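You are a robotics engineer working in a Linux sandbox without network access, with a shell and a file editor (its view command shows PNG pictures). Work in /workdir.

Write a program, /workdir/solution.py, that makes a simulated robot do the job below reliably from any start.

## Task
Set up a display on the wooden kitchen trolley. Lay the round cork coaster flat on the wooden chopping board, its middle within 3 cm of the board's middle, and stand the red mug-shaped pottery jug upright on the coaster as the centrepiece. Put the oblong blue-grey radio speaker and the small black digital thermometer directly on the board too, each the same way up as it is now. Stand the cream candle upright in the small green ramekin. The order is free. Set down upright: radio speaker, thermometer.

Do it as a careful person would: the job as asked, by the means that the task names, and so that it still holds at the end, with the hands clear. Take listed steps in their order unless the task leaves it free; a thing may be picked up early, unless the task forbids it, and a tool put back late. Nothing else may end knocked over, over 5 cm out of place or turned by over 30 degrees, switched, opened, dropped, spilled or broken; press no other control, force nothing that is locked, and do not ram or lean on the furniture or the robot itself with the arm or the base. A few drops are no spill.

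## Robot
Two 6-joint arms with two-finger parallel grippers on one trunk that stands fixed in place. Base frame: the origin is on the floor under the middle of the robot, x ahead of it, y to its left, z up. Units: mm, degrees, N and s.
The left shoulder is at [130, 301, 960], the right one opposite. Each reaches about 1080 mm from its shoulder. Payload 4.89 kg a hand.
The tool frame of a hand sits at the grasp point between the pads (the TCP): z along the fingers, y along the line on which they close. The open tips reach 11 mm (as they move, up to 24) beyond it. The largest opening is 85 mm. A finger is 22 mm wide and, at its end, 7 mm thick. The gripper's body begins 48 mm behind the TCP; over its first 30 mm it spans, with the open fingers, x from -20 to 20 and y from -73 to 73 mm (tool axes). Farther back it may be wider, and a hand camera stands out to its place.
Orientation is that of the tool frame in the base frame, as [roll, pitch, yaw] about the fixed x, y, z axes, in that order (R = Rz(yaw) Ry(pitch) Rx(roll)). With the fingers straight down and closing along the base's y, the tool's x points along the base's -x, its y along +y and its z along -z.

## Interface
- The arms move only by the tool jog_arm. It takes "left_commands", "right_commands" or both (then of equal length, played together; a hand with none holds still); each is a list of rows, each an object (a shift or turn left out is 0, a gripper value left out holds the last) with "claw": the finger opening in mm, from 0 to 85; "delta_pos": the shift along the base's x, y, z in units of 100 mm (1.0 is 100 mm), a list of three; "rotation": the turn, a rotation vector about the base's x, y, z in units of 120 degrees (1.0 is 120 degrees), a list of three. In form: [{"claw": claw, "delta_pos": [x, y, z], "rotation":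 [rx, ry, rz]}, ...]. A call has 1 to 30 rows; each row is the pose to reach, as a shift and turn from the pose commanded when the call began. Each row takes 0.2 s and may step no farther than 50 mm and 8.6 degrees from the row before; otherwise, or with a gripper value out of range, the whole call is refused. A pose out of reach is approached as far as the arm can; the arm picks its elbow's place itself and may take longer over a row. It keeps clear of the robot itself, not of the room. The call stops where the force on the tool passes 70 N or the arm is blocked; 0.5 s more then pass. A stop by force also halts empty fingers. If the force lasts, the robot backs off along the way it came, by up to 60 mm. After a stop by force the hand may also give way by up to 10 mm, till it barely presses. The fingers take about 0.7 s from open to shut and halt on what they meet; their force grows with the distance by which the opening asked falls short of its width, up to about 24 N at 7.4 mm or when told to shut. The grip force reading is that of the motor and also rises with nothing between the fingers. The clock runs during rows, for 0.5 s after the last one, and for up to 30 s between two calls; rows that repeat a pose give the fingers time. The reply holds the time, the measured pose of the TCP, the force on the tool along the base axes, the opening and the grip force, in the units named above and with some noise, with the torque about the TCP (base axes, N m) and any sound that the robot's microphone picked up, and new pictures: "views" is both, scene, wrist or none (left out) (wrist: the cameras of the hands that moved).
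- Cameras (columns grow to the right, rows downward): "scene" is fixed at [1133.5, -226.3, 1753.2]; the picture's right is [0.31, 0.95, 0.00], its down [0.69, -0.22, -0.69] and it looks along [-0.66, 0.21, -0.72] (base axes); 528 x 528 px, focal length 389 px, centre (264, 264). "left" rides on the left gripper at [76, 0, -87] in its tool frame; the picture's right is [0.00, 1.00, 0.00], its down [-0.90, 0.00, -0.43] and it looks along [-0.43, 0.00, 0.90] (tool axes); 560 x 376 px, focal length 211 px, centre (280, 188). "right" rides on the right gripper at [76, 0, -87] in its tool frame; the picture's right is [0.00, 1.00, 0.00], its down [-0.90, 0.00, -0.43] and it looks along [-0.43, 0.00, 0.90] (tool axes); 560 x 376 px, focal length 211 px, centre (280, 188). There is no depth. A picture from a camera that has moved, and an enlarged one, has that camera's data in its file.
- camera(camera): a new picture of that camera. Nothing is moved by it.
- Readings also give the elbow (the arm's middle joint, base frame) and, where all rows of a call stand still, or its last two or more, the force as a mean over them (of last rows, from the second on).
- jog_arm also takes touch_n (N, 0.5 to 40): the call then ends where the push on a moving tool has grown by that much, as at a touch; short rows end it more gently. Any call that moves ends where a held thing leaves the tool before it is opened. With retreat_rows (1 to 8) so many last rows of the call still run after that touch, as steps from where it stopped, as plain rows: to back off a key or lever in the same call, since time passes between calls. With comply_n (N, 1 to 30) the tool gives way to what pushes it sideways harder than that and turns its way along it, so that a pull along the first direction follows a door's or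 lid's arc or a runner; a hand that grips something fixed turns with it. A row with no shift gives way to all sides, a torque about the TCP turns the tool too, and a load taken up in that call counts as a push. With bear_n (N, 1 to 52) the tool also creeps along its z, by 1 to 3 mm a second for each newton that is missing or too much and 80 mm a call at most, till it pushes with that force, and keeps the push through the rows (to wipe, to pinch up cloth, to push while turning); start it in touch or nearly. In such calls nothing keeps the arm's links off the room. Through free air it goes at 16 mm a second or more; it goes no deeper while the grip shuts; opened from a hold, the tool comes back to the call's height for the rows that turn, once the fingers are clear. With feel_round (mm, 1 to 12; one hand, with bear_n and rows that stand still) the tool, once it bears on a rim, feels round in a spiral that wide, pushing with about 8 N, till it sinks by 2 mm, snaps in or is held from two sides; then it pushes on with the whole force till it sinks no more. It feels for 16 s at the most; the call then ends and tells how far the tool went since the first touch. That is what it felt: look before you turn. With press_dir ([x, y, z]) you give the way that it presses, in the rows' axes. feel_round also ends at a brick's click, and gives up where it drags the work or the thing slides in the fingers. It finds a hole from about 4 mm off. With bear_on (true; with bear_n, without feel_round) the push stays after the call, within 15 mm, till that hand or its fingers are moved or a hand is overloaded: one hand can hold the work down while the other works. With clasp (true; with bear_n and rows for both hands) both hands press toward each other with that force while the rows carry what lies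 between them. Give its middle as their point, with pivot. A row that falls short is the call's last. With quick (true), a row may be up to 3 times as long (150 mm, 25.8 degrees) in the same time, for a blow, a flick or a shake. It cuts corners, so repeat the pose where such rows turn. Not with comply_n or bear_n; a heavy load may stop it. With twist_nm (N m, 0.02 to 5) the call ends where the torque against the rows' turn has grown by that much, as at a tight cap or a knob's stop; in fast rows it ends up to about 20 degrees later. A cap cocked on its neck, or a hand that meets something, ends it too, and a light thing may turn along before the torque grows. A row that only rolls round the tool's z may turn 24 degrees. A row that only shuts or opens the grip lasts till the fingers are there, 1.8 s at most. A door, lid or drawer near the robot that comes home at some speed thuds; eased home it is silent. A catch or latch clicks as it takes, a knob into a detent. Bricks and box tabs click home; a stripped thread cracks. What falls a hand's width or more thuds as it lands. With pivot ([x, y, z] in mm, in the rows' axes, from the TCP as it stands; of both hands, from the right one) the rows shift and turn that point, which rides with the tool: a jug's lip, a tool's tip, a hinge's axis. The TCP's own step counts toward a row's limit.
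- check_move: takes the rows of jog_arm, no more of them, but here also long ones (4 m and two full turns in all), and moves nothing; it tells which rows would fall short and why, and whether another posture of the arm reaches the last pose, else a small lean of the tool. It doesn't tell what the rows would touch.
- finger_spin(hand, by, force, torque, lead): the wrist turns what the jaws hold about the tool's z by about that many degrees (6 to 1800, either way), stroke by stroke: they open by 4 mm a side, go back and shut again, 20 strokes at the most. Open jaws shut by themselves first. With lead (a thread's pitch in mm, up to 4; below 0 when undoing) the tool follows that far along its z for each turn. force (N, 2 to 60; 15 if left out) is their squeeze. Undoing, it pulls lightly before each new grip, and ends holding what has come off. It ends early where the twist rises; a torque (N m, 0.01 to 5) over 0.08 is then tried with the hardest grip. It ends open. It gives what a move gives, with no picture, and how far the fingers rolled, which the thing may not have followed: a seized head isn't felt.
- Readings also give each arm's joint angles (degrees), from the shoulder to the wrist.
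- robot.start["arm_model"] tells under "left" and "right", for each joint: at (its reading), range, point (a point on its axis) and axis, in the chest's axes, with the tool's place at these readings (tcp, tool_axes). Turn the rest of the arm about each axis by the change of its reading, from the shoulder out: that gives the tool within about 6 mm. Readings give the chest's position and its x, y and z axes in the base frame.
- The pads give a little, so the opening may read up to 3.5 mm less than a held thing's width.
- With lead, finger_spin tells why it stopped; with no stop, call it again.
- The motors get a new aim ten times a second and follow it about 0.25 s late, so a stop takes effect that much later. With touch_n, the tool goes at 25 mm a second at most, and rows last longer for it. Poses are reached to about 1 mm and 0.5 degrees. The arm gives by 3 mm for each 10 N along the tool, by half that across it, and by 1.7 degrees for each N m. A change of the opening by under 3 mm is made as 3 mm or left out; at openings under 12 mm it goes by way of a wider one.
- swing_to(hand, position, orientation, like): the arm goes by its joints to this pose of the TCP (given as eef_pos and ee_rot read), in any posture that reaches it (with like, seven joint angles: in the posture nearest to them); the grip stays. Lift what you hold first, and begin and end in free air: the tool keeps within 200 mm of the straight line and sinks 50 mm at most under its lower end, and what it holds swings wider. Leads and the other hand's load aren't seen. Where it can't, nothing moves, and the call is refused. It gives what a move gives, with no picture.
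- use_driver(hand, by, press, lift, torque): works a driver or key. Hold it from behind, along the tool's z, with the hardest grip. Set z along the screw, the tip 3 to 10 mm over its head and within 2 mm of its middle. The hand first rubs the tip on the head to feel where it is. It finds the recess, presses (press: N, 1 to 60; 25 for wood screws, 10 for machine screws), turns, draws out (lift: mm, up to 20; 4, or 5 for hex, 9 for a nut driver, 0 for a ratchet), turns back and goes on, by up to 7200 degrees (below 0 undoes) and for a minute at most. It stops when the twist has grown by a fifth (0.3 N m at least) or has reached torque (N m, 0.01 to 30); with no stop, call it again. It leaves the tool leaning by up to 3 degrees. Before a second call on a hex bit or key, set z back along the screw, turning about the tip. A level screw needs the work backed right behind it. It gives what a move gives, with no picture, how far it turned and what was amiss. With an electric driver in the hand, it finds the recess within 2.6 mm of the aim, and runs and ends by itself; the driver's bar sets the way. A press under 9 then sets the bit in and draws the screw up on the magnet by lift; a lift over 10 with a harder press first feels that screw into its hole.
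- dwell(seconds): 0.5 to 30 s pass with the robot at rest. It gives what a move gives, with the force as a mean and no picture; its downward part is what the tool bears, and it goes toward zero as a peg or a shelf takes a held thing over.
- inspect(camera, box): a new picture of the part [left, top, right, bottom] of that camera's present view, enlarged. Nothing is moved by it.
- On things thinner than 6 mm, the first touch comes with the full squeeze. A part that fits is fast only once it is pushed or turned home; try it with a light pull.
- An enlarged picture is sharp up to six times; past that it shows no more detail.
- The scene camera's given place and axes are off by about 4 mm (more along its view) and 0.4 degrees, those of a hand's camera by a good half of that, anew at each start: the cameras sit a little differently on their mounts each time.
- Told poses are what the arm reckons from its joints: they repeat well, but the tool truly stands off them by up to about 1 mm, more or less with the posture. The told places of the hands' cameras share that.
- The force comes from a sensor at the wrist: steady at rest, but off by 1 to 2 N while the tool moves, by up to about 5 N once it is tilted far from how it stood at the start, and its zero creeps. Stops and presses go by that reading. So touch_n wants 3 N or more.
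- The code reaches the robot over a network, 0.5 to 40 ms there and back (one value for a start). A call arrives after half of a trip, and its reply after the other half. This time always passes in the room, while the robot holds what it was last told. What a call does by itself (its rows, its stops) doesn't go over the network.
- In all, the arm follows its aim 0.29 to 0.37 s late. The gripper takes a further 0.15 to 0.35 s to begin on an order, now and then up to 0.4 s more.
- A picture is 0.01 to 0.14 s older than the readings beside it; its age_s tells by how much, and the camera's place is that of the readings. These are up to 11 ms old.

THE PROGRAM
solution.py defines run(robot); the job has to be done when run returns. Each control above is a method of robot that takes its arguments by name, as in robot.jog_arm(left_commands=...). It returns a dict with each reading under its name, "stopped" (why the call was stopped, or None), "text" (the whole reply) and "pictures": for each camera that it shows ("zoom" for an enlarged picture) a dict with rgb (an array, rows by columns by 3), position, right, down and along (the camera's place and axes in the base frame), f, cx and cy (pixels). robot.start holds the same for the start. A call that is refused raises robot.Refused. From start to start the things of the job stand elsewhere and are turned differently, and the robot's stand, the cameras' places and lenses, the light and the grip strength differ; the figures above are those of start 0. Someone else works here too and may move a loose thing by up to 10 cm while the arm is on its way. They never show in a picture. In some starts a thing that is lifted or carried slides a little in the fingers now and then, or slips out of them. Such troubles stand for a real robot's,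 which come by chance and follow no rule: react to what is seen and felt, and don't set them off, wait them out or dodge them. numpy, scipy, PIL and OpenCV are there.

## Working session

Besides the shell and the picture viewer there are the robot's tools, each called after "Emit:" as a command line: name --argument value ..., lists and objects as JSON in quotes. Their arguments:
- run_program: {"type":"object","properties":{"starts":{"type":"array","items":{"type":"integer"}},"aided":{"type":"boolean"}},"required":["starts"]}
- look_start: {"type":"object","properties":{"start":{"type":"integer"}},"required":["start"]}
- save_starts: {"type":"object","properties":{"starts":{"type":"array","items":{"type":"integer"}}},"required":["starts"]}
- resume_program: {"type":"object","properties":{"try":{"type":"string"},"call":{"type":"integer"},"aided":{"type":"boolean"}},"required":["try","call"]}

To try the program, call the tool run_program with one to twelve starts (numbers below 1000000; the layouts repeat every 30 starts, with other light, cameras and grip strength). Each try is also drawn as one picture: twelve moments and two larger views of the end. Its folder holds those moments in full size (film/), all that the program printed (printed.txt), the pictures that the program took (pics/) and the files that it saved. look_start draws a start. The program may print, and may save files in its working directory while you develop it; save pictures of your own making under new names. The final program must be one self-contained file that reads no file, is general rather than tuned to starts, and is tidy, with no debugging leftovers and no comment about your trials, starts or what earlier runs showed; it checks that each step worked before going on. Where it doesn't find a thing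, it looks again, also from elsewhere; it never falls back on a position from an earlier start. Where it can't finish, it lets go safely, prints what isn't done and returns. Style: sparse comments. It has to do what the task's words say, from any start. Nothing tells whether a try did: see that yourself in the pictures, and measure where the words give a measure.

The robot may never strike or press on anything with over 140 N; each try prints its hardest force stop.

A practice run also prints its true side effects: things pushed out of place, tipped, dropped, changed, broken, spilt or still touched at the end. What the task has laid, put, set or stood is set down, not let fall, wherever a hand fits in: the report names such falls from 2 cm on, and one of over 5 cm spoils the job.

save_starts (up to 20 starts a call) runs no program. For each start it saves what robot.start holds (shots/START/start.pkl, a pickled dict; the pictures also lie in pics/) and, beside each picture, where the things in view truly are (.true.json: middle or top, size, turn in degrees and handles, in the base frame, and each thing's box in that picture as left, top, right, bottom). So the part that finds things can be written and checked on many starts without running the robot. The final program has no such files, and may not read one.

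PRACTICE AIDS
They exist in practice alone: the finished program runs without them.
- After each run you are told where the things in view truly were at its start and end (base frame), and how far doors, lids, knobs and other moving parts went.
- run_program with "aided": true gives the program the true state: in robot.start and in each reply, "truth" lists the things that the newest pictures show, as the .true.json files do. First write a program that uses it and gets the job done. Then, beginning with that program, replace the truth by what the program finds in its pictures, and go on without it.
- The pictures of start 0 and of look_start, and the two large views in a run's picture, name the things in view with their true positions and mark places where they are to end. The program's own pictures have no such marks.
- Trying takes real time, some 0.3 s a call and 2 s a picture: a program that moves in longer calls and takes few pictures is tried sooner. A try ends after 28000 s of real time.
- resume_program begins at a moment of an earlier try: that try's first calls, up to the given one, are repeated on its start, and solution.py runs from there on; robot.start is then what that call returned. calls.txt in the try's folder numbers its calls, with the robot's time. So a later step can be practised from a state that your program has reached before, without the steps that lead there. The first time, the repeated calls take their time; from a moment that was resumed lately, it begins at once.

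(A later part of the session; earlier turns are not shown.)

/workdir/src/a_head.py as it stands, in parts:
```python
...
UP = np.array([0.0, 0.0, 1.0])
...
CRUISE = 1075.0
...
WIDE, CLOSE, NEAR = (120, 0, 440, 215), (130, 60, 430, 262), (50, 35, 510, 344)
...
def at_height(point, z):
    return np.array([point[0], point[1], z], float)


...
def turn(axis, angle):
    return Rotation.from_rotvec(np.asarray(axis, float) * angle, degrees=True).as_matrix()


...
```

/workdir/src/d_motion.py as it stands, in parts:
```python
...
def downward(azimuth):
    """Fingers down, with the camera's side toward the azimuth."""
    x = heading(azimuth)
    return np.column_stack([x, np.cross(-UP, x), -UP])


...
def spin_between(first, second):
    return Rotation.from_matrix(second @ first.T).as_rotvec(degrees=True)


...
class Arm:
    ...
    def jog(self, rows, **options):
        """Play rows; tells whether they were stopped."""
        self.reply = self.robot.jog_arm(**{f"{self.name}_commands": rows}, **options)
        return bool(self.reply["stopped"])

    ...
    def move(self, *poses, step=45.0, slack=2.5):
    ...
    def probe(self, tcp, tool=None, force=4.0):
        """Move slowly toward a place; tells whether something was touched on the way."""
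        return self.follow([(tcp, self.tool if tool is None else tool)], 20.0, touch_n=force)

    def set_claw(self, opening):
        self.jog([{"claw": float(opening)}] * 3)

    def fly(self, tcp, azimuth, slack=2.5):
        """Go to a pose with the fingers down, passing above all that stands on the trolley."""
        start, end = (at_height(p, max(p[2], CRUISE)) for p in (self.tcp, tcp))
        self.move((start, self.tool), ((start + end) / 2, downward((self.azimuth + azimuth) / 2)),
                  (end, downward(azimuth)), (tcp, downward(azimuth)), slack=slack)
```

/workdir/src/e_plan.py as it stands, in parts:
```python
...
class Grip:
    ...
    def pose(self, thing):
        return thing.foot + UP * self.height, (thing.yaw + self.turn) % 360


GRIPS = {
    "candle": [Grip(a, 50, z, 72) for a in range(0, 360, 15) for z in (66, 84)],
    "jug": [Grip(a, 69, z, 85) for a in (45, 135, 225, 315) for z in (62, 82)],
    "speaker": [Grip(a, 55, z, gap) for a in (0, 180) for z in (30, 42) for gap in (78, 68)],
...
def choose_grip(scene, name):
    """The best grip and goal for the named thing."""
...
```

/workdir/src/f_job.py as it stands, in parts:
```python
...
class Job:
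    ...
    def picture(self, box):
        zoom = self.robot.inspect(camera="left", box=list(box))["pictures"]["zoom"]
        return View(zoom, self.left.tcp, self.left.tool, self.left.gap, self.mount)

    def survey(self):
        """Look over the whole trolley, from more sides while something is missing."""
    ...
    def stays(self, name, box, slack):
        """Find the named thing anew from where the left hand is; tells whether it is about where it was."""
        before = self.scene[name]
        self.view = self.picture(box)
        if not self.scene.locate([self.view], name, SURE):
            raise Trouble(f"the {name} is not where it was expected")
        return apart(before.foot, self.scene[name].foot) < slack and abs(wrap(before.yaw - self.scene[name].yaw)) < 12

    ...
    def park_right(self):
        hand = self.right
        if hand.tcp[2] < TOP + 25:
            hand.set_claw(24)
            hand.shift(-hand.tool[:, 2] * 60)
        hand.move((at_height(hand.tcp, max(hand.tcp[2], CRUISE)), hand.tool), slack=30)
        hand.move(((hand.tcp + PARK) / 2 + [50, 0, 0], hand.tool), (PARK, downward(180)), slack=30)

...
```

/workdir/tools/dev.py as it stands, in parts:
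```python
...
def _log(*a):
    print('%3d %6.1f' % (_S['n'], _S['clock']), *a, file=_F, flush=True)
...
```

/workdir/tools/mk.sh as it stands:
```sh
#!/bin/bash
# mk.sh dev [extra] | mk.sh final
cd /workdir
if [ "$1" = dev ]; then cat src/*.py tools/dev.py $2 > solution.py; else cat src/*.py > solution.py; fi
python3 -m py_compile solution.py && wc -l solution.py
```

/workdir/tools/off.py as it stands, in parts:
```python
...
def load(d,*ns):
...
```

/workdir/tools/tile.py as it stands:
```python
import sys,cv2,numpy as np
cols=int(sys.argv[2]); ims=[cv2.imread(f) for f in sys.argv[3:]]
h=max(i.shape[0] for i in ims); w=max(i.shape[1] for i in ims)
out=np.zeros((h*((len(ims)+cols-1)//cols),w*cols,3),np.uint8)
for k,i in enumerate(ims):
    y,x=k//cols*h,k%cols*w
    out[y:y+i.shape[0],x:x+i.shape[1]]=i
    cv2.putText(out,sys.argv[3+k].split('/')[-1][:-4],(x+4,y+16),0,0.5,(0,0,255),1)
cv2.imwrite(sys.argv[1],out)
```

View /workdir/out/a.png

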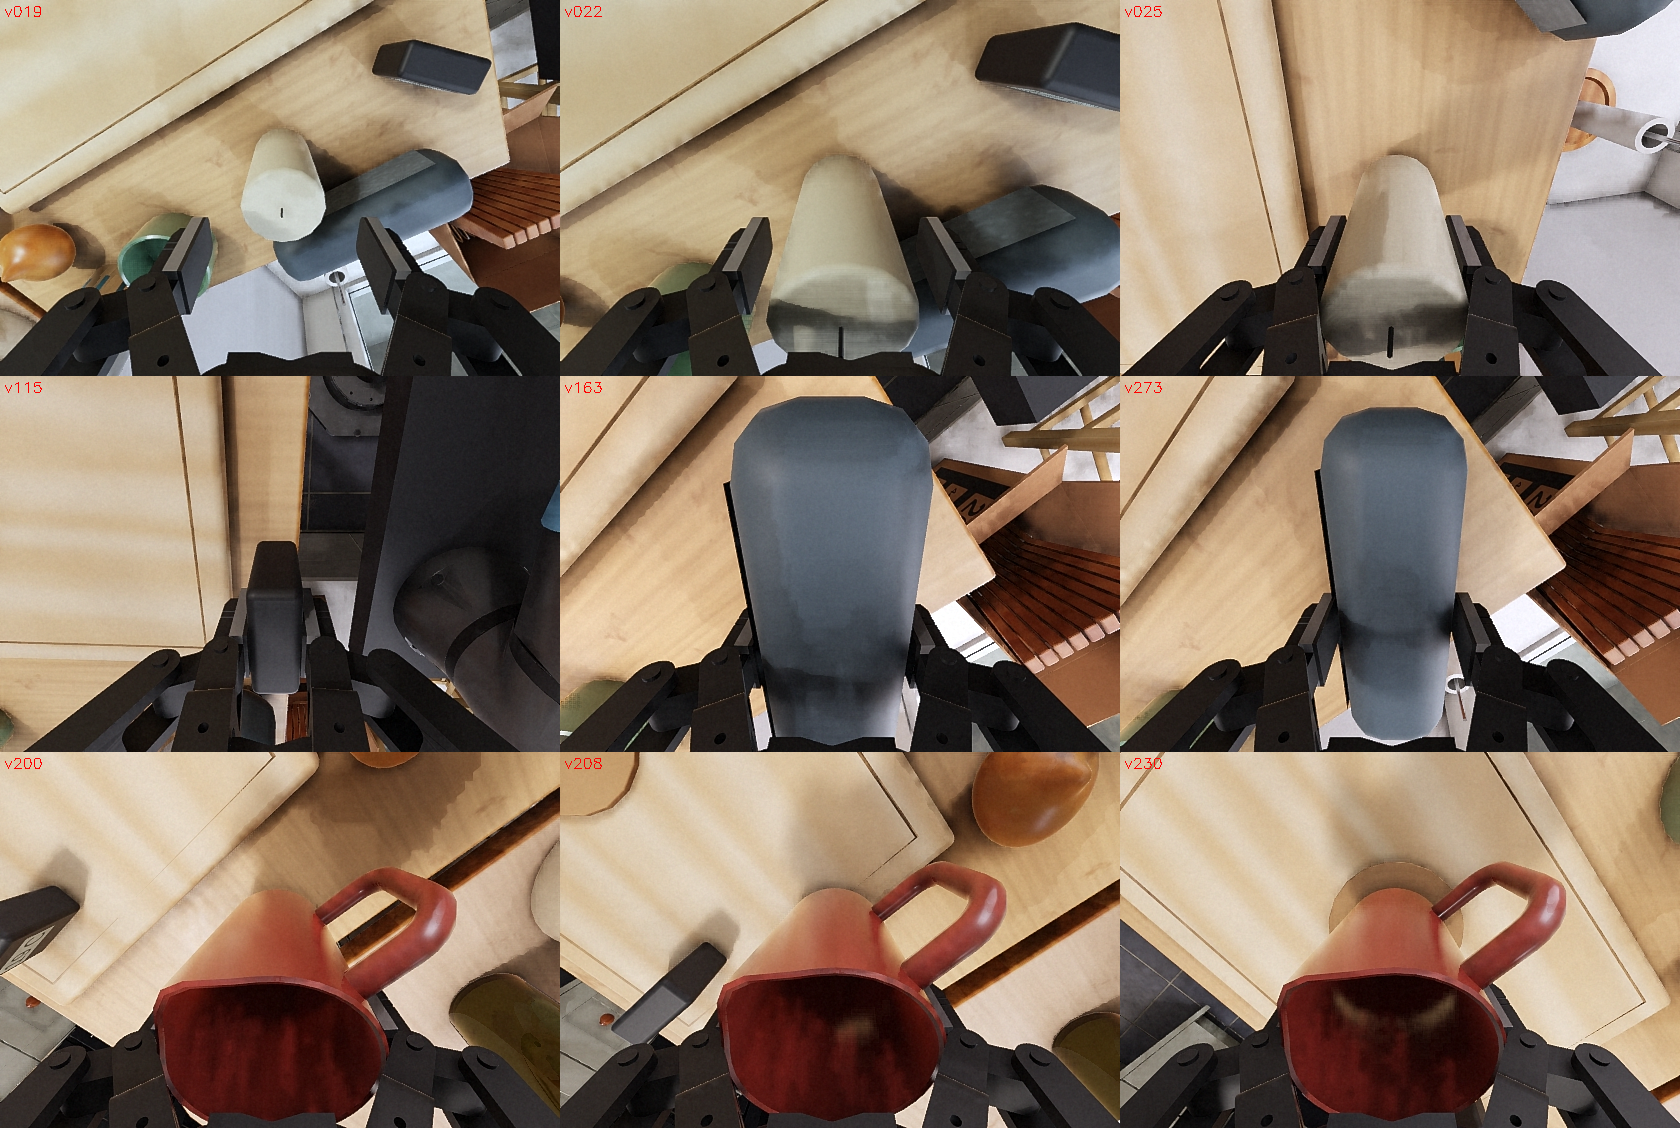

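```bash
cd /workdir && grep -A45 -m1 "> transfer jug" runs/013_start4/log.txt | sed 's/ T \[[^]]*\]//' | cut -c1-190 | head -64; echo; grep -A400 -m1 "> transfer jug" runs/013_start7/log.txt | grep -E "TRUE|TROUBLE|LOC1|grip|search" | cut -c1-150 | head -20
```

```text
134  259.5 > transfer jug
134  259.5 > take jug
134  259.5   grip Grip(turn=135, width=69, height=62, opening=85) goal [522.5 239.6 923. ] 72
134  259.5 > reach_for jug 
135  262.9   jog l 10   [802.7, 271.3, 1075.1] [179.9, 0.3, -153.2] F [-0.7, -0.2, 0.2] gap 85.2  
136  264.2   jog l 3  claw=85.0 [802.7, 271.4, 1075.2] [179.9, 0.3, -153.2] F [-0.8, -0.1, 0.2] gap 85.2  
137  264.2   picture v137
137  264.2   LOC1 True jug  [802.4 270.7 900. ] yaw 69 score 0.68 err [-1.   0.3] 0
138  265.5   jog l 3   [803.2, 270.5, 1075.7] [-179.8, -0.1, -155.9] F [-0.1, 0.0, -0.3] gap 85.2  
139  268.0   jog l 4 {'touch_n': 4.0}  [801.9, 270.6, 1039.4] [-179.8, -0.1, -155.9] F [-0.1, 0.1, 0.3] gap 85.2  
140  268.0   picture v140
140  268.0   LOC1 True jug  [802.3 270.8 900. ] yaw 69 score 0.67 err [-1.1  0.4] 0
141  269.3   jog l 3   [802.5, 270.9, 1039.6] [179.7, 0.0, -155.9] F [-0.5, -0.7, 0.7] gap 85.2  
142  273.4   jog l 6 {'touch_n': 4.0}  [802.4, 270.8, 961.9] [179.7, 0.0, -155.9] F [-0.3, -0.1, 0.3] gap 85.2  
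143  273.4   picture v143
143  273.4   LOC1 True jug  [800.5 271.6 900. ] yaw 69 score 0.52 err [-3.   1.2] 0
144  275.1   jog l 3  claw=0.0 [802.4, 270.3, 965.1] [-179.8, 0.1, -155.9] F [-1.2, -0.2, 6.5] gap 75.1  
144  275.1 > carry  20
145  277.5   jog l 4   [802.6, 270.3, 978.0] [-179.8, 0.0, -155.9] F [-0.6, -0.3, -2.4] gap 68.4  
145  277.5    TRUE jug [811.0, 291.0, 956.0] yaw 69.0 tilt 0 foot [906.0, 1007.0]
146  278.7   jog l 3   [802.3, 270.5, 981.4] [-179.8, 0.0, -155.9] F [0.0, -0.3, -2.4] gap 68.4  
146  278.7    TRUE jug [811.0, 291.0, 960.0] yaw 69.0 tilt 0 foot [909.0, 1010.0]
147  278.7   picture v147
147  278.7   HAND jug score 0.50 moved [-4.2  0.  16.6] tilt 3 err [  3.8   1.1 -11.1] tilt 0
148  280.5   jog l 4   [794.9, 266.9, 997.0] [-179.8, 2.8, -155.9] F [-0.8, -0.1, -2.0] gap 68.4  
148  280.5    TRUE jug [804.0, 288.0, 976.0] yaw 69.0 tilt 3 foot [923.0, 1029.0]
149  280.5   picture v149
149  280.5   HAND jug score 0.42 moved [ 0.4  0.  -0.7] tilt 1 err [ 3.7  0.6 -9.5] tilt 3
150  282.4   jog l 5   [759.7, 263.2, 1015.3] [179.9, 3.0, -155.9] F [-0.3, -0.3, -2.2] gap 68.4  
150  282.4    TRUE jug [769.0, 285.0, 995.0] yaw 69.0 tilt 3 foot [941.0, 1048.0]
151  282.4   picture v151
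151  282.4   HAND jug score 0.49 moved [-0.7  0.  -0.2] tilt 2 err [  3.6   0.1 -10.3] tilt 3
152  284.4   jog l 5   [724.9, 259.8, 1015.7] [-179.6, 2.9, -154.9] F [0.0, 0.2, -1.9] gap 68.4  
152  284.4    TRUE jug [734.0, 281.0, 995.0] yaw 70.0 tilt 3 foot [942.0, 1048.0]
153  284.4   picture v153
153  284.4   HAND jug score 0.43 moved [-88.6   0.   17.2] tilt 37 err [ 55.2  24.7 -24.7] tilt 3
153  284.4 TROUBLE carry the jug has slid too far in the fingers
153  284.4 > put_aside
153  284.4 > carry  -inf
154  287.4   jog l 11   [786.7, 288.4, 1045.1] [-179.8, -30.1, -154.9] F [0.1, -1.0, -1.6] gap 68.4  left hand out of reach, approached as far as the arm can: row 9 (row 9: joint 3 at its en
154  287.4    TRUE jug [783.0, 304.0, 1019.0] yaw 74.0 tilt 30 foot [942.0, 1095.0]
155  288.2   jog l 3   [787.0, 288.6, 1045.3] [-179.3, -30.5, -155.1] F [-0.1, -0.9, -1.7] gap 68.4  left hand out of reach, approached as far as the arm can: row 1 (row 1: joint 3 at its en
155  288.2 TROUBLE carry the left arm fell short of its aim
155  288.2 > survey
156  289.1   jog l 4   [784.9, 289.2, 1051.7] [-179.2, -30.3, -155.1] F [-0.3, -0.7, -2.0] gap 68.4  left hand out of reach, approached as far as the arm can: row 1 (row 1: joint 3 at its en
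156  289.1    TRUE jug [781.0, 304.0, 1025.0] yaw 74.0 tilt 31 foot [948.0, 1102.0]

257  436.4   grip Grip(turn=45, width=69, height=62, opening=85) goal [547.7 180.4 923. ] 93
260  442.8   LOC1 True jug  [821.  248.5 900. ] yaw 90 score 0.70 err [-0.  -0.5] 0
262  446.6    TRUE jug [811.0, 178.0, 950.0] yaw 91.0 tilt 0 foot [900.0, 1000.0]
263  446.6     search jug -> jug  [801.8 215.1 900. ] yaw 0 score 0.22 err [-9.6 58.1] -91
263  446.6   LOC1 False jug  [821.  248.5 900. ] yaw 90 score 0.70 err [ 9.6 91.5] -1
263  446.6 TROUBLE reach_for the jug is not where it was expected
269  456.0     search jug -> jug  [813.4 158.1 900. ] yaw 0 score 0.76 err [2.  1.1] -91
269  456.0   grip Grip(turn=45, width=69, height=62, opening=85) goal [547.7 180.5 923. ] 93
272  462.5   LOC1 True jug  [811.5 155.4 900. ] yaw 93 score 0.72 err [ 0.2 -1.6] 2
275  466.3   LOC1 True jug  [812.3 156.3 900. ] yaw 93 score 0.74 err [ 0.9 -0.7] 2
278  471.8     search jug -> jug  [809.9 154.5 900. ] yaw 93 score 0.34 err [-1.5 -2.5] 2
278  471.8   LOC1 False jug  [812.3 156.3 900. ] yaw 93 score 0.74 err [ 0.9 -0.7] 2
278  471.8 TROUBLE reach_for the jug is not where it was expected
284  481.8   grip Grip(turn=180, width=50, height=66, opening=72) goal [629.  477.3 906. ] 0
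287  487.4   LOC1 True candle  [542.1 361.7 900. ] yaw 0 score 0.80 err [0.1 0.7] 
290  491.2   LOC1 True candle  [541.9 361.7 900. ] yaw 0 score 0.70 err [-0.1  0.7] 
293  496.6     search candle -> candle  [544.  361.7 900. ] yaw 0 score 0.37 err [2.  0.7] 
293  496.6   LOC1 False candle  [541.9 361.7 900. ] yaw 0 score 0.70 err [-0.1  0.7] 
293  496.6 TROUBLE reach_for the candle is not where it was expected
299  506.8   grip Grip(turn=180, width=50, height=66, opening=72) goal [628.7 477.4 906. ] 0
```

```bash
cd /workdir && grep -B3 -m1 "TROUBLE.*thermo" runs/013_start4/log.txt | cut -c1-190; grep -B3 -m1 "TROUBLE.*jug is not" runs/013_start7/log.txt | cut -c1-190; grep -E "HAND" runs/013_start7/log.txt | cut -c1-150 | head -30
```

```text
101  203.4   picture v101
101  203.4     search thermometer -> thermometer  [432.9 483.9 900. ] yaw 1 score 0.00 err [-0.1  0.9] -0
101  203.4   LOC1 False thermometer  [432.9 483.9 900. ] yaw 1 score 0.90 err [-0.1  0.9] -0
101  203.4 TROUBLE reach_for the thermometer is not where it was expected
263  446.6   picture v263
263  446.6     search jug -> jug  [801.8 215.1 900. ] yaw 0 score 0.22 err [-9.6 58.1] -91
263  446.6   LOC1 False jug  [821.  248.5 900. ] yaw 90 score 0.70 err [ 9.6 91.5] -1
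263  446.6 TROUBLE reach_for the jug is not where it was expected
103  209.3   HAND thermometer score 0.82 moved [-0.6 -0.   0.7] tilt 1 err [ 0.5 -0.2 -0.5] tilt 0
105  211.0   HAND thermometer score 0.82 moved [-0.7  0.   1.1] tilt 0 err [-0.  -0.8 -1.8] tilt 0
107  212.7   HAND thermometer score 0.97 moved [-27.6  -0.    6.6] tilt 48 err [  3.2  -6.1 -15.2] tilt 0
109  216.3   HAND thermometer score 0.76 moved [ -0.2   0.  -31.8] tilt 43 err [-0.9  1.9 -1.5] tilt 48
111  220.0   HAND thermometer score 0.55 moved [ 0.3 -0.   2.1] tilt 5 err [-0.2  1.7  0.5] tilt 91
113  221.5   HAND thermometer score 0.54 moved [-1.6  0.   2. ] tilt 2 err [-0.8  3.3 -1.6] tilt 86
115  223.6   HAND thermometer score 0.58 moved [-0.1  0.  -1.5] tilt 5 err [-1.6  3.1  0.3] tilt 86
117  225.2   HAND thermometer score 0.62 moved [-0.9 -0.   0.6] tilt 1 err [-1.3  3.1  0.1] tilt 91
119  226.7   HAND thermometer score 0.61 moved [-0.8  0.   0.5] tilt 1 err [-1.4  2.5 -0.1] tilt 91
121  230.2   HAND thermometer score 0.55 moved [ 0.1  0.  -0.2] tilt 1 err [-0.4  2.4  0.9] tilt 91
124  233.3   HAND thermometer score 0.57 moved [ 0.   0.  -0.4] tilt 0 err [-0.9  2.5  0.7] tilt 92
127  236.5   HAND thermometer score 0.57 moved [ 0.3  0.  -0.6] tilt 0 err [-1.2  2.9  0.7] tilt 91
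147  277.8   HAND thermometer score 0.98 moved [-26.2   0.    1.1] tilt 49 err [  3.5  -4.5 -11. ] tilt 90
149  281.3   HAND thermometer score 0.74 moved [ -1.4  -0.  -26.2] tilt 42 err [-0.8  2.4 -1.7] tilt 139
151  284.8   HAND thermometer score 0.70 moved [-1.2 -0.   1.3] tilt 2 err [-1.3  3.2 -1.4] tilt 179
153  286.4   HAND thermometer score 0.60 moved [-0.8 -0.   0.9] tilt 0 err [-1.9  3.  -1.1] tilt 179
155  287.7   HAND thermometer score 0.68 moved [-0.6 -0.   0.8] tilt 0 err [-1.9  3.1 -0.1] tilt 179
157  290.0   HAND thermometer score 0.61 moved [-0.2 -0.   1. ] tilt 1 err [-1.7  3.6 -0.3] tilt 179
160  293.4   HAND thermometer score 0.61 moved [-1.1 -0.   1.5] tilt 2 err [-1.3  2.9 -1.2] tilt 179
163  296.8   HAND thermometer score 0.60 moved [-0.7  0.   1.1] tilt 2 err [-1.3  2.9 -0.4] tilt 179
183  338.4   HAND speaker score 0.62 moved [-2.7  0.  -3.5] tilt 5 err [2.2 0.3 4.2] tilt 0
185  340.5   HAND speaker score 0.60 moved [-1.6 -0.  -1.1] tilt 3 err [ 0.9 -0.3  1.4] tilt 0
187  342.2   HAND speaker score 0.65 moved [-1.4 -0.  -0.7] tilt 3 err [1.8 0.2 1.3] tilt 0
189  344.0   HAND speaker score 0.63 moved [-0.4 -0.   1.2] tilt 1 err [ 1.7  0.3 -0.5] tilt 0
191  345.7   HAND speaker score 0.51 moved [-2.6  0.  -3.4] tilt 5 err [ 1.5 -0.2  3.7] tilt 0
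193  347.7   HAND speaker score 0.46 moved [ -7.4  -0.  -12.2] tilt 13 err [ 1.2 -0.1 11.4] tilt 0
196  351.0   HAND speaker score 0.50 moved [-2.1  0.  12.1] tilt 1 err [ 2.2 -0.5  3.7] tilt 4
199  353.8   HAND speaker score 0.58 moved [-3.7  0.  -7. ] tilt 9 err [ 1.7 -0.5  9.6] tilt 3
201  356.2   HAND speaker score 0.59 moved [1.  0.  2.8] tilt 3 err [2.8 0.3 6.7] tilt 12
204  359.7   HAND speaker score 0.57 moved [-7.7  0.  10.4] tilt 6 err [ 0.7 -0.5  1.5] tilt 0
```

```bash
cd /workdir && python3 tools/tile.py out/a.png 3 runs/013_start4/v101.png runs/013_start7/v263.png runs/013_start7/v278.png runs/013_start7/v293.png runs/013_start7/v107.png start0/pics/000_scene.png; grep -n "jug" runs/011_start8/log.txt | sed 's/ T \[[^]]*\]//' | cut -c1-150 | sed -n 1,30p | grep -n TRUE
```

```text
1:3:  0    0.0    TRUE jug [820.0, 271.0, 950.0] yaw 90.0 tilt 0 foot [900.0, 1000.0]
10:169: 75  168.2    TRUE jug [668.0, 249.0, 964.0] yaw 82.0 tilt 43 foot [883.0, 1046.0]
11:175: 77  170.8    TRUE jug [589.0, 221.0, 965.0] yaw 82.0 tilt 42 foot [883.0, 1046.0]
12:180: 79  173.4    TRUE jug [559.0, 232.0, 947.0] yaw 61.0 tilt 88 foot [886.0, 1008.0]
```

View /workdir/out/a.png

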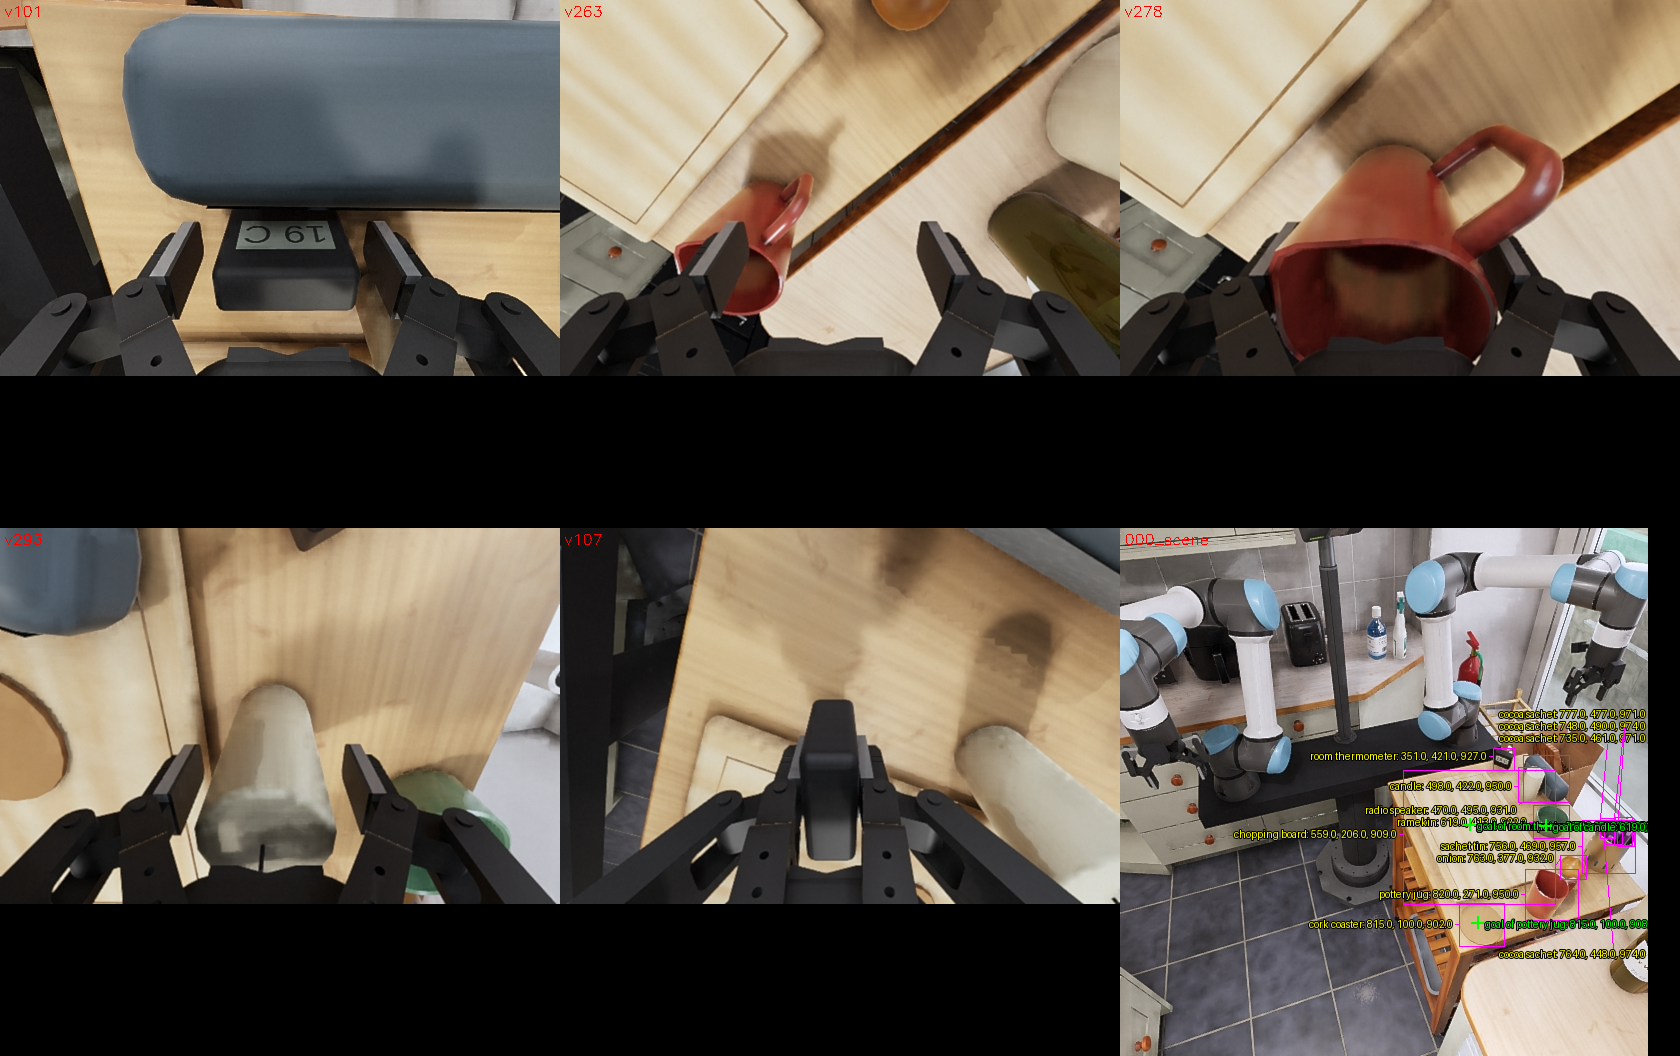

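```bash
cd /workdir && git init -q 2>/dev/null; printf 'runs\nshots\nout\npics\n__pycache__\nstart0\n' > .gitignore; git add -A >/dev/null 2>&1; git commit -qm "rewrite" 2>&1 | tail -1; cp -r src src_v1
python3 - <<'E'
import re
p='src/e_plan.py'; s=open(p).read()
s=s.replace('for z in (62, 82)]','for z in (72, 84)]').replace('for z in (66, 84)]','for z in (70, 84)]')
open(p,'w').write(s)
E
cat > tools/x3.py <<'E'
def _work(self):
    self.park_right(); self.survey(); hand=self.left
    for name in ('candle','thermometer','speaker','jug'):
        try: grip,goal=choose_grip(self.scene,name)
        except Trouble: continue
        try:
            tcp,az=grip.pose(self.scene[name]); hand.fly(at_height(tcp,CRUISE),az,slack=10); hand.set_claw(grip.opening)
            for z in (CRUISE-1,self.scene[name].top+40):
                hand.probe(at_height(tcp,z),downward(az)); self.stays(name,CLOSE,10); tcp,az=grip.pose(self.scene[name]); hand.move((at_height(tcp,z),downward(az)),slack=5)
            hand.probe(tcp,downward(az)); self.picture(NEAR); hand.set_claw(0); hand.jog([{}]*3)
            _log('REF',name); self.picture(NEAR); T=hand.tcp; R=downward(az)
            for dx,dz,sw in ((0,0,0),(0,4,0),(2,5,4),(0,12,0),(0,22,0),(6,20,15),(-8,18,-28),(0,30,6)):
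                dz=min(dz,self.scene[name].top-tcp[2]+8)
                if dz:
                    hand.set_claw(grip.width+8); hand.move((T+R[:,0]*dx+UP*dz,turn(R[:,1],sw)@R),step=20); hand.set_claw(0); hand.jog([{}]*2)
                a,b=hand.tcp,hand.tool; _log('CASE',name,(a-T)@R,spin_between(R,b)@R[:,1])
                hand.move((a+UP*20,b),step=14); self.picture(NEAR)
                way=self.scene['board'].foot-a; way[2]=0; way*=60/np.linalg.norm(way)
                if name in('jug','candle'): hand.move((a+UP*60,b),(a+UP*60+way,turn(UP,20)@b),step=20); self.picture(NEAR); hand.move((a+UP*60,b),step=20)
                else: hand.move((a+UP*110,b),(a+UP*110+way,turn(UP,20)@b),step=20); self.picture(NEAR); hand.move((a+UP*110,b),step=20)
                hand.move((a,b),step=14)
            hand.set_claw(grip.opening)
        except Trouble as e: _log('skip',e); hand.set_claw(grip.opening)
        hand.move((at_height(hand.tcp,CRUISE),downward(az)),slack=10)
    return []
Job.work=_work
E
tools/mk.sh dev tools/x3.py
```

```text
bash: line 70: git: command not found
1242 solution.py
```

Emit:
run_program --starts '[1,3,5]' --aided true

```text
start 1: the program ran to its end; ended at 246 s after 156 calls; force stops 0; side effects: pottery jug was let fall 2 cm into its place; picture: runs/014_start1/film.png
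truly, at the start (base frame, mm): cork coaster middle [765.0, 150.0, 902.0], turned 0.0 degrees; chopping board middle [496.0, 202.0, 909.0], turned -174.0 degrees; pottery jug middle [770.0, 321.0, 950.0], turned 90.0 degrees; radio speaker middle [420.0, 545.0, 931.0], turned 0.0 degrees; room thermometer middle [329.0, 404.0, 927.0], turned 153.0 degrees; candle middle [417.0, 450.0, 950.0], turned -33.0 degrees; ramekin middle [583.0, 437.0, 922.0], turned -31.0 degrees; cocoa sachet middle [685.0, 511.0, 971.0], turned -69.0 degrees; cocoa sachet middle [698.0, 540.0, 974.0], turned -159.0 degrees; cocoa sachet middle [714.0, 498.0, 974.0], turned 21.0 degrees; sachet tin middle [706.0, 519.0, 957.0], turned -2.0 degrees; cocoa sachet middle [727.0, 527.0, 971.0], turned 111.0 degrees; onion middle [713.0, 427.0, 932.0], turned 0.0 degrees
truly, at the end (base frame, mm): cork coaster middle [765.0, 150.0, 902.0], turned 0.0 degrees; chopping board middle [496.0, 202.0, 909.0], turned -174.0 degrees; pottery jug middle [782.0, 314.0, 950.0], turned 91.0 degrees; radio speaker middle [420.0, 545.0, 931.0], turned 0.0 degrees; room thermometer middle [330.0, 405.0, 927.0], turned 154.0 degrees; candle middle [416.0, 447.0, 950.0], turned -29.0 degrees; ramekin middle [583.0, 437.0, 922.0], turned -31.0 degrees; onion middle [714.0, 427.0, 932.0], turned 0.0 degrees; wooden turner middle [885.0, 465.0, 1042.0], turned -126.0 degrees; cocoa sachet middle [714.0, 498.0, 974.0], turned 21.0 degrees; wooden spoon middle [864.0, 500.0, 1043.0], turned -180.0 degrees; cocoa sachet middle [685.0, 511.0, 971.0], turned -69.0 degrees; white wine bottle middle [962.0, 385.0, 1050.0], turned 25.0 degrees; cocoa sachet middle [727.0, 527.0, 971.0], turned 111.0 degrees; sachet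 tin middle [706.0, 519.0, 957.0], turned -2.0 degrees; cocoa sachet middle [698.0, 540.0, 974.0], turned -159.0 degrees
truly, parts that move: kitchen trolley drawer slides from 0 (shut) to 280 (open) mm: 0 at the start, 0 to 0 on the way, 0 at the end
The display is set up.

start 3: the program ran to its end; ended at 351 s after 230 calls; force stops 0; side effects: candle tipped; picture: runs/014_start3/film.png
truly, at the start (base frame, mm): cork coaster middle [815.0, 100.0, 902.0], turned 0.0 degrees; chopping board middle [559.0, 206.0, 909.0], turned -2.0 degrees; pottery jug middle [820.0, 271.0, 950.0], turned 90.0 degrees; radio speaker middle [470.0, 495.0, 931.0], turned 0.0 degrees; room thermometer middle [459.0, 413.0, 927.0], turned 103.0 degrees; candle middle [520.0, 400.0, 950.0], turned 0.0 degrees; ramekin middle [630.0, 464.0, 922.0], turned 71.0 degrees; cocoa sachet middle [748.0, 490.0, 974.0], turned -159.0 degrees; cocoa sachet middle [735.0, 461.0, 971.0], turned -69.0 degrees; cocoa sachet middle [764.0, 448.0, 974.0], turned 21.0 degrees; cocoa sachet middle [777.0, 477.0, 971.0], turned 111.0 degrees; sachet tin middle [756.0, 469.0, 957.0], turned -2.0 degrees; onion middle [763.0, 377.0, 932.0], turned 0.0 degrees; wooden spoon middle [914.0, 450.0, 1043.0], turned -180.0 degrees
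truly, at the end (base frame, mm): cork coaster middle [815.0, 100.0, 902.0], turned 0.0 degrees; chopping board middle [559.0, 206.0, 909.0], turned -2.0 degrees; pottery jug middle [834.0, 335.0, 950.0], turned 89.0 degrees; radio speaker middle [470.0, 495.0, 931.0], turned 0.0 degrees; room thermometer middle [462.0, 414.0, 927.0], turned 105.0 degrees; candle middle [537.0, 416.0, 925.0], turned -1.0 degrees; ramekin middle [630.0, 464.0, 922.0], turned 71.0 degrees; wooden turner middle [935.0, 415.0, 1042.0], turned -126.0 degrees; wooden spoon middle [914.0, 450.0, 1043.0], turned -180.0 degrees; onion middle [764.0, 377.0, 932.0], turned 0.0 degrees; cocoa sachet middle [764.0, 448.0, 974.0], turned 21.0 degrees; wooden spoon middle [976.0, 414.0, 1043.0], turned -60.0 degrees; white wine bottle middle [1012.0, 335.0, 1050.0], turned 25.0 degrees; cocoa sachet middle [777.0, 477.0, 971.0], turned 111.0 degrees; cocoa sachet middle [735.0, 461.0, 971.0], turned -69.0 degrees; sachet tin middle [756.0, 469.0, 957.0], turned -2.0 degrees
truly, parts that move: kitchen trolley drawer slides from 0 (shut) to 280 (open) mm: 0 at the start, 0 to 0 on the way, 0 at the end
The display is set up.

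start 5: the program ran to its end; ended at 589 s after 377 calls; force stops 0; side effects: none; picture: runs/014_start5/film.png
truly, at the start (base frame, mm): cork coaster middle [815.0, 100.0, 902.0], turned 0.0 degrees; chopping board middle [559.0, 206.0, 909.0], turned -2.0 degrees; pottery jug middle [820.0, 271.0, 950.0], turned 90.0 degrees; radio speaker middle [470.0, 495.0, 931.0], turned 0.0 degrees; room thermometer middle [406.0, 425.0, 927.0], turned 139.0 degrees; candle middle [551.0, 406.0, 950.0], turned -155.0 degrees; ramekin middle [640.0, 440.0, 922.0], turned 0.0 degrees; cocoa sachet middle [735.0, 461.0, 971.0], turned -69.0 degrees; cocoa sachet middle [748.0, 490.0, 974.0], turned -159.0 degrees; cocoa sachet middle [764.0, 448.0, 974.0], turned 21.0 degrees
truly, at the end (base frame, mm): cork coaster middle [815.0, 100.0, 902.0], turned 0.0 degrees; chopping board middle [559.0, 206.0, 909.0], turned -2.0 degrees; pottery jug middle [820.0, 269.0, 950.0], turned 92.0 degrees; radio speaker middle [469.0, 496.0, 931.0], turned -1.0 degrees; room thermometer middle [409.0, 425.0, 927.0], turned 139.0 degrees; candle middle [551.0, 405.0, 950.0], turned -155.0 degrees; ramekin middle [640.0, 440.0, 922.0], turned 0.0 degrees; wooden turner middle [935.0, 415.0, 1042.0], turned -126.0 degrees; onion middle [764.0, 377.0, 932.0], turned 0.0 degrees; white wine bottle middle [1012.0, 335.0, 1050.0], turned 25.0 degrees; wooden spoon middle [914.0, 450.0, 1043.0], turned -180.0 degrees; cocoa sachet middle [764.0, 448.0, 974.0], turned 21.0 degrees; cocoa sachet middle [735.0, 461.0, 971.0], turned -69.0 degrees; cocoa sachet middle [777.0, 477.0, 971.0], turned 111.0 degrees; sachet tin middle [756.0, 469.0, 957.0], turned -2.0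 degrees; nylon spoon middle [935.0, 485.0, 1039.0], turned 120.0 degrees
truly, parts that move: kitchen trolley drawer slides from 0 (shut) to 280 (open) mm: 0 at the start, 0 to 0 on the way, 0 at the end
The display is set up.
```

```bash
cd /workdir && for d in 1 3 5; do echo == $d; grep -E "REF|CASE|skip|TROUBLE|STOP" runs/014_start$d/log.txt | sed 's/ T \[[^]]*\]//' | awk '{ $1=$1; print }' | cut -c1-170 | grep -v CASE; done; grep -A14 "REF jug" runs/014_start5/log.txt | sed 's/ T \[[^]]*\]//' | cut -c1-150;  grep -B5 "REF jug" runs/014_start5/log.txt | sed 's/ T \[[^]]*\]//' | cut -c1-150; python3 -c "
import pickle;print(pickle.load(open('runs/014_start5/v200.pkl','rb'))['truth']['jug'])" 2>&1 | tail -1
```

```text
== 1
25 55.0 REF candle
118 190.8 REF thermometer
126 201.2 skip the left arm fell short of its aim
128 205.8 TROUBLE choose_grip no room to take and place the speaker
140 225.7 REF jug
154 242.8 jog l 9 [736.0, 284.6, 1037.2] [179.8, 0.4, 149.8] F [0.9, -0.3, 0.2] gap 52.4 STOP stopped in row 6 (left hand): the held thing left the tool; the commanded po
154 242.8 skip the left arm was stopped: stopped in row 6 (left hand): the held thing left the tool; the commanded pose is now the measured one
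== 3
25 53.4 REF candle
99 155.1 jog l 9 [531.6, 340.8, 1060.7] [-180.0, -5.8, -159.9] F [0.0, 0.8, 0.0] gap 38.5 STOP stopped in row 9 (left hand): the held thing left the tool; the commanded p
99 155.1 skip the left arm was stopped: stopped in row 9 (left hand): the held thing left the tool; the commanded pose is now the measured one
113 177.1 REF thermometer
161 246.2 skip the left arm fell short of its aim
176 269.6 REF speaker
206 314.6 skip the left arm fell short of its aim
220 337.4 REF jug
228 346.2 skip the left arm fell short of its aim
== 5
25 55.9 REF candle
116 189.3 REF thermometer
207 333.5 REF speaker
298 474.3 REF jug
298  474.3 REF jug
299  474.3   picture v299
299  474.3 CASE jug [0. 0. 0.] 4.9348573257132884e-18
300  475.9   jog l 4   [822.8, 247.5, 992.1] [179.9, 0.0, 138.0] F [0.1, -0.9, -2.7] gap 69.1  
300  475.9    TRUE jug [820.0, 271.0, 969.0] yaw 90.0 tilt 0 foot [919.0, 1019.0]
301  475.9   picture v301
302  478.5   jog l 9   [763.4, 238.6, 1032.4] [179.6, -0.3, 158.1] F [0.6, -0.8, -2.3] gap 69.1  
302  478.5    TRUE jug [753.0, 260.0, 1010.0] yaw 110.0 tilt 0 foot [959.0, 1060.0]
303  478.5   picture v303
304  480.4   jog l 6   [822.0, 247.3, 1033.1] [-179.9, 0.0, 138.0] F [0.0, -1.0, -1.9] gap 69.1  
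304  480.4    TRUE jug [819.0, 271.0, 1010.0] yaw 90.0 tilt 0 foot [960.0, 1060.0]
305  482.5   jog l 7   [822.2, 248.0, 972.9] [-179.9, 0.0, 138.1] F [0.5, -1.2, -0.5] gap 69.1  
305  482.5    TRUE jug [820.0, 271.0, 950.0] yaw 90.0 tilt 0 foot [900.0, 1000.0]
306  484.2   jog l 3  claw=77.0 [822.2, 248.1, 972.5] [-179.8, 0.0, 138.1] F [0.6, -0.5, 0.4] gap 77.0  
307  485.6   jog l 3   [823.7, 247.6, 976.3] [179.9, 0.2, 137.7] F [-0.1, -1.3, 0.3] gap 77.0  
294  466.8   jog l 3   [822.0, 247.8, 1040.2] [-179.6, 0.3, 138.1] F [0.4, -1.0, 0.7] gap 85.3  
295  470.6   jog l 6 {'touch_n': 4.0}  [822.5, 247.9, 972.4] [-179.8, -0.2, 138.1] F [0.3, -0.3, 0.6] gap 85.3  
296  470.6   picture v296
297  473.0   jog l 3  claw=0.0 [822.6, 247.7, 972.6] [179.9, 0.0, 138.0] F [1.2, -1.4, 3.1] gap 69.1  
298  474.3   jog l 3   [822.5, 247.7, 972.6] [179.9, 0.0, 138.0] F [1.3, -1.3, 3.3] gap 69.1  
298  474.3 REF jug
FileNotFoundError: [Errno 2] No such file or directory: 'runs/014_start5/v200.pkl'
```

```bash
cd /workdir && grep -E "TRUE candle|CASE candle|claw" runs/014_start3/log.txt | sed 's/ T \[[^]]*\]//' | cut -c1-140 | sed -n 1,48p | tail -28
```

```text
 49   84.5    TRUE candle [533.0, 342.0, 1009.0] yaw 25.0 tilt 0 foot [959.0, 1059.0]
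 51   86.4    TRUE candle [521.0, 399.0, 1009.0] yaw 5.0 tilt 0 foot [959.0, 1059.0]
 52   88.5    TRUE candle [520.0, 399.0, 950.0] yaw 5.0 tilt 0 foot [900.0, 1000.0]
 53   89.9   jog l 3  claw=58.0 [516.7, 398.9, 976.4] [-179.8, -4.0, 179.4] F [-0.1, 0.4, 0.7] gap 58.7  
 55   92.8   jog l 3  claw=0.0 [519.3, 400.0, 982.3] [179.7, 0.1, 180.0] F [-0.5, 0.5, -0.3] gap 49.7  
 56   93.9 CASE candle [  0.    0.6 -11.9] -0.09999977153680757
 57   95.3    TRUE candle [520.0, 400.0, 970.0] yaw 5.0 tilt 1 foot [920.0, 1020.0]
 59   97.8    TRUE candle [532.0, 342.0, 1010.0] yaw 25.0 tilt 0 foot [960.0, 1061.0]
 61   99.7    TRUE candle [520.0, 400.0, 1010.0] yaw 5.0 tilt 0 foot [960.0, 1060.0]
 62  101.7    TRUE candle [519.0, 400.0, 950.0] yaw 5.0 tilt 1 foot [900.0, 1001.0]
 63  103.4   jog l 3  claw=58.0 [519.1, 400.4, 982.2] [-179.9, -0.1, 180.0] F [-0.2, -1.0, 0.0] gap 58.7  
 65  106.9   jog l 3  claw=0.0 [519.0, 398.7, 992.5] [179.8, 0.2, 180.0] F [-0.8, -0.3, -1.0] gap 49.7  
 66  108.0 CASE candle [  0.3  -0.7 -22.1] -0.1999997969215964
 67  109.4    TRUE candle [519.0, 399.0, 970.0] yaw 6.0 tilt 0 foot [920.0, 1020.0]
 69  111.9    TRUE candle [532.0, 340.0, 1010.0] yaw 26.0 tilt 0 foot [960.0, 1060.0]
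 71  113.8    TRUE candle [519.0, 399.0, 1010.0] yaw 6.0 tilt 0 foot [960.0, 1060.0]
 72  115.8    TRUE candle [519.0, 399.0, 950.0] yaw 6.0 tilt 0 foot [900.0, 1000.0]
 73  117.5   jog l 3  claw=58.0 [518.9, 398.8, 992.6] [179.7, 0.2, 179.9] F [-0.5, -0.8, 1.2] gap 58.7  
 75  120.8   jog l 3  claw=0.0 [512.8, 399.3, 990.4] [179.9, -15.1, -179.8] F [0.1, 0.2, 0.0] gap 49.3  
 76  121.8 CASE candle [  6.5  -0.1 -20. ] 15.100153300187868
 77  123.3    TRUE candle [519.0, 399.0, 970.0] yaw 6.0 tilt 0 foot [920.0, 1020.0]
 79  125.6    TRUE candle [533.0, 343.0, 1008.0] yaw 27.0 tilt 1 foot [958.0, 1059.0]
 81  127.5    TRUE candle [519.0, 399.0, 1008.0] yaw 7.0 tilt 1 foot [958.0, 1059.0]
 82  129.5    TRUE candle [519.0, 399.0, 950.0] yaw 7.0 tilt 1 foot [900.0, 1001.0]
 83  131.6   jog l 3  claw=58.0 [512.9, 399.2, 992.0] [179.7, -15.0, -179.7] F [-0.2, 0.9, 0.2] gap 58.3  
 85  135.7   jog l 3  claw=0.0 [527.1, 399.8, 987.1] [180.0, 28.0, 179.9] F [-0.3, -1.3, -0.6] gap 49.0  
 86  136.7 CASE candle [ -7.8   0.4 -16.7] -27.999992835191016
 87  138.2    TRUE candle [518.0, 400.0, 970.0] yaw 8.0 tilt 0 foot [920.0, 1020.0]
```

```bash
cd /workdir && grep -A30 "REF jug" runs/014_start1/log.txt | sed 's/ T \[[^]]*\]//' | cut -c1-150; sed -n '/^ 9[1-9]/p' runs/014_start3/log.txt | sed 's/ T \[[^]]*\]//' | cut -c1-150; grep -B3 "skip the left arm fell" runs/014_start[13]/log.txt | sed 's/ T \[[^]]*\]//' | grep jog | cut -c1-330
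```

```text
140  225.7 REF jug
141  225.7   picture v141
141  225.7 CASE jug [0. 0. 0.] 0.2000871647461632
142  227.2   jog l 4   [768.8, 296.6, 992.0] [179.9, -0.2, 138.1] F [0.5, -0.2, -3.0] gap 69.2  
142  227.2    TRUE jug [768.0, 319.0, 969.0] yaw 90.0 tilt 0 foot [919.0, 1019.0]
143  227.2   picture v143
144  229.8   jog l 9   [713.0, 276.5, 1032.5] [179.9, 0.2, 158.0] F [0.5, -0.3, -2.0] gap 69.2  
144  229.8    TRUE jug [704.0, 297.0, 1010.0] yaw 110.0 tilt 0 foot [959.0, 1060.0]
145  229.8   picture v145
146  231.5   jog l 5   [768.4, 297.1, 1031.8] [179.9, -0.4, 138.3] F [-0.2, -0.2, -2.0] gap 69.2  
146  231.5    TRUE jug [767.0, 319.0, 1009.0] yaw 90.0 tilt 0 foot [959.0, 1060.0]
147  233.6   jog l 7   [769.7, 296.5, 972.8] [179.9, -0.4, 137.8] F [-0.3, -0.1, -1.6] gap 69.2  
147  233.6    TRUE jug [768.0, 318.0, 950.0] yaw 90.0 tilt 0 foot [900.0, 1001.0]
148  235.3   jog l 3  claw=77.0 [769.7, 296.5, 973.1] [-180.0, -0.4, 137.8] F [0.2, 0.0, 0.6] gap 77.1  
149  236.6   jog l 3   [768.9, 297.1, 977.0] [-179.9, 0.1, 138.3] F [0.2, -0.3, -0.1] gap 77.1  
150  238.5   jog l 3  claw=0.0 [768.9, 296.9, 977.0] [179.9, 0.1, 138.3] F [0.3, -0.6, 0.1] gap 69.2  
151  239.6   jog l 2   [768.9, 296.9, 977.0] [179.9, 0.1, 138.3] F [0.1, -0.6, 0.1] gap 69.2  
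151  239.6 CASE jug [ 0.2 -0.1 -4.4] -0.09973794689699474
152  241.1   jog l 4   [768.9, 297.1, 996.6] [-180.0, 0.2, 138.3] F [0.1, -0.8, -2.2] gap 69.2  
152  241.1    TRUE jug [768.0, 318.0, 970.0] yaw 91.0 tilt 0 foot [919.0, 1020.0]
153  241.1   picture v153
154  242.8   jog l 9   [736.0, 284.6, 1037.2] [179.8, 0.4, 149.8] F [0.9, -0.3, 0.2] gap 52.4 STOP stopped in row 6 (left hand): the held thing left t
154  242.8    TRUE jug [782.0, 314.0, 950.0] yaw 91.0 tilt 0 foot [900.0, 1000.0]
154  242.8 skip the left arm was stopped: stopped in row 6 (left hand): the held thing left the tool; the commanded pose is now the measured one
155  244.8   jog l 3  claw=85.0 [735.8, 284.5, 1037.4] [179.8, 0.4, 149.9] F [1.0, -0.4, 0.3] gap 85.1  
156  246.3   jog l 4   [735.5, 284.5, 1074.7] [-179.9, -0.3, 137.8] F [0.8, -0.4, -0.1] gap 85.1  
156  246.3 END cpu 14
 91  142.6   jog l 6   [527.6, 400.1, 1047.2] [-180.0, 28.0, -179.5] F [0.3, -2.0, -1.6] gap 49.0  
 91  142.6    TRUE candle [518.0, 400.0, 1010.0] yaw 8.0 tilt 0 foot [960.0, 1060.0]
 92  144.6   jog l 7   [526.6, 399.6, 987.1] [-180.0, 28.0, 179.5] F [-0.2, -1.2, -1.4] gap 49.0  
 92  144.6    TRUE candle [517.0, 400.0, 950.0] yaw 7.0 tilt 0 foot [900.0, 1000.0]
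 93  146.3   jog l 3  claw=58.0 [526.6, 399.5, 987.1] [-180.0, 28.0, 179.5] F [-0.4, -1.1, -0.5] gap 58.0  
 94  148.5   jog l 8   [519.3, 399.7, 1000.4] [179.9, -5.9, -180.0] F [0.2, 0.3, -0.2] gap 58.0  
 95  150.4   jog l 3  claw=0.0 [519.3, 399.7, 1000.5] [179.9, -5.9, -180.0] F [-0.1, 0.1, -0.2] gap 49.3  
 96  151.4   jog l 2   [519.3, 399.7, 1000.5] [179.9, -5.9, -180.0] F [-0.1, 0.2, 0.0] gap 49.3  
 96  151.4 CASE candle [  0.    0.3 -30.1] 5.899998501768036
 97  152.9   jog l 4   [519.3, 399.7, 1020.1] [179.9, -5.9, -180.0] F [-0.6, 0.0, -1.7] gap 49.3  
 97  152.9    TRUE candle [517.0, 400.0, 970.0] yaw 7.0 tilt 0 foot [920.0, 1020.0]
 98  152.9   picture v098
 99  155.1   jog l 9   [531.6, 340.8, 1060.7] [-180.0, -5.8, -159.9] F [0.0, 0.8, 0.0] gap 38.5 STOP stopped in row 9 (left hand): the held thing left
 99  155.1    TRUE candle [535.0, 417.0, 925.0] yaw -2.0 tilt 90 foot [890.0, 960.0]
 99  155.1 skip the left arm was stopped: stopped in row 9 (left hand): the held thing left the tool; the commanded pose is now the measured one
runs/014_start1/log.txt-125  199.9   jog l 10   [328.3, 402.2, 938.3] [180.0, 0.5, -116.5] F [-3.3, -2.1, 14.9] gap 56.0  
runs/014_start1/log.txt-126  201.2   jog l 3   [328.5, 402.5, 937.9] [-179.9, 0.5, -116.5] F [-2.1, -1.1, 23.9] gap 56.0  
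runs/014_start3/log.txt-160  244.9   jog l 10   [462.0, 413.5, 969.7] [179.7, 0.1, -165.0] F [-1.5, -0.3, 14.8] gap 56.2  
runs/014_start3/log.txt-161  246.2   jog l 3   [462.1, 413.6, 969.6] [179.7, 0.2, -165.0] F [1.3, 0.4, 27.4] gap 56.2  
runs/014_start3/log.txt-205  313.4   jog l 10   [471.0, 495.3, 950.2] [-179.7, -3.9, -179.9] F [-1.5, -0.6, 7.7] gap 56.2  
runs/014_start3/log.txt-206  314.6   jog l 3   [471.0, 495.2, 950.1] [-179.8, -3.9, -179.9] F [-2.1, 0.9, 16.9] gap 56.2  
runs/014_start3/log.txt-227  344.9   jog l 7   [830.2, 318.4, 975.4] [179.7, -0.4, 134.8] F [0.5, -0.3, 4.3] gap 68.4  
runs/014_start3/log.txt-228  346.2   jog l 3   [830.1, 318.4, 975.4] [179.6, -0.3, 134.9] F [-0.4, 0.3, 9.8] gap 68.4  
```

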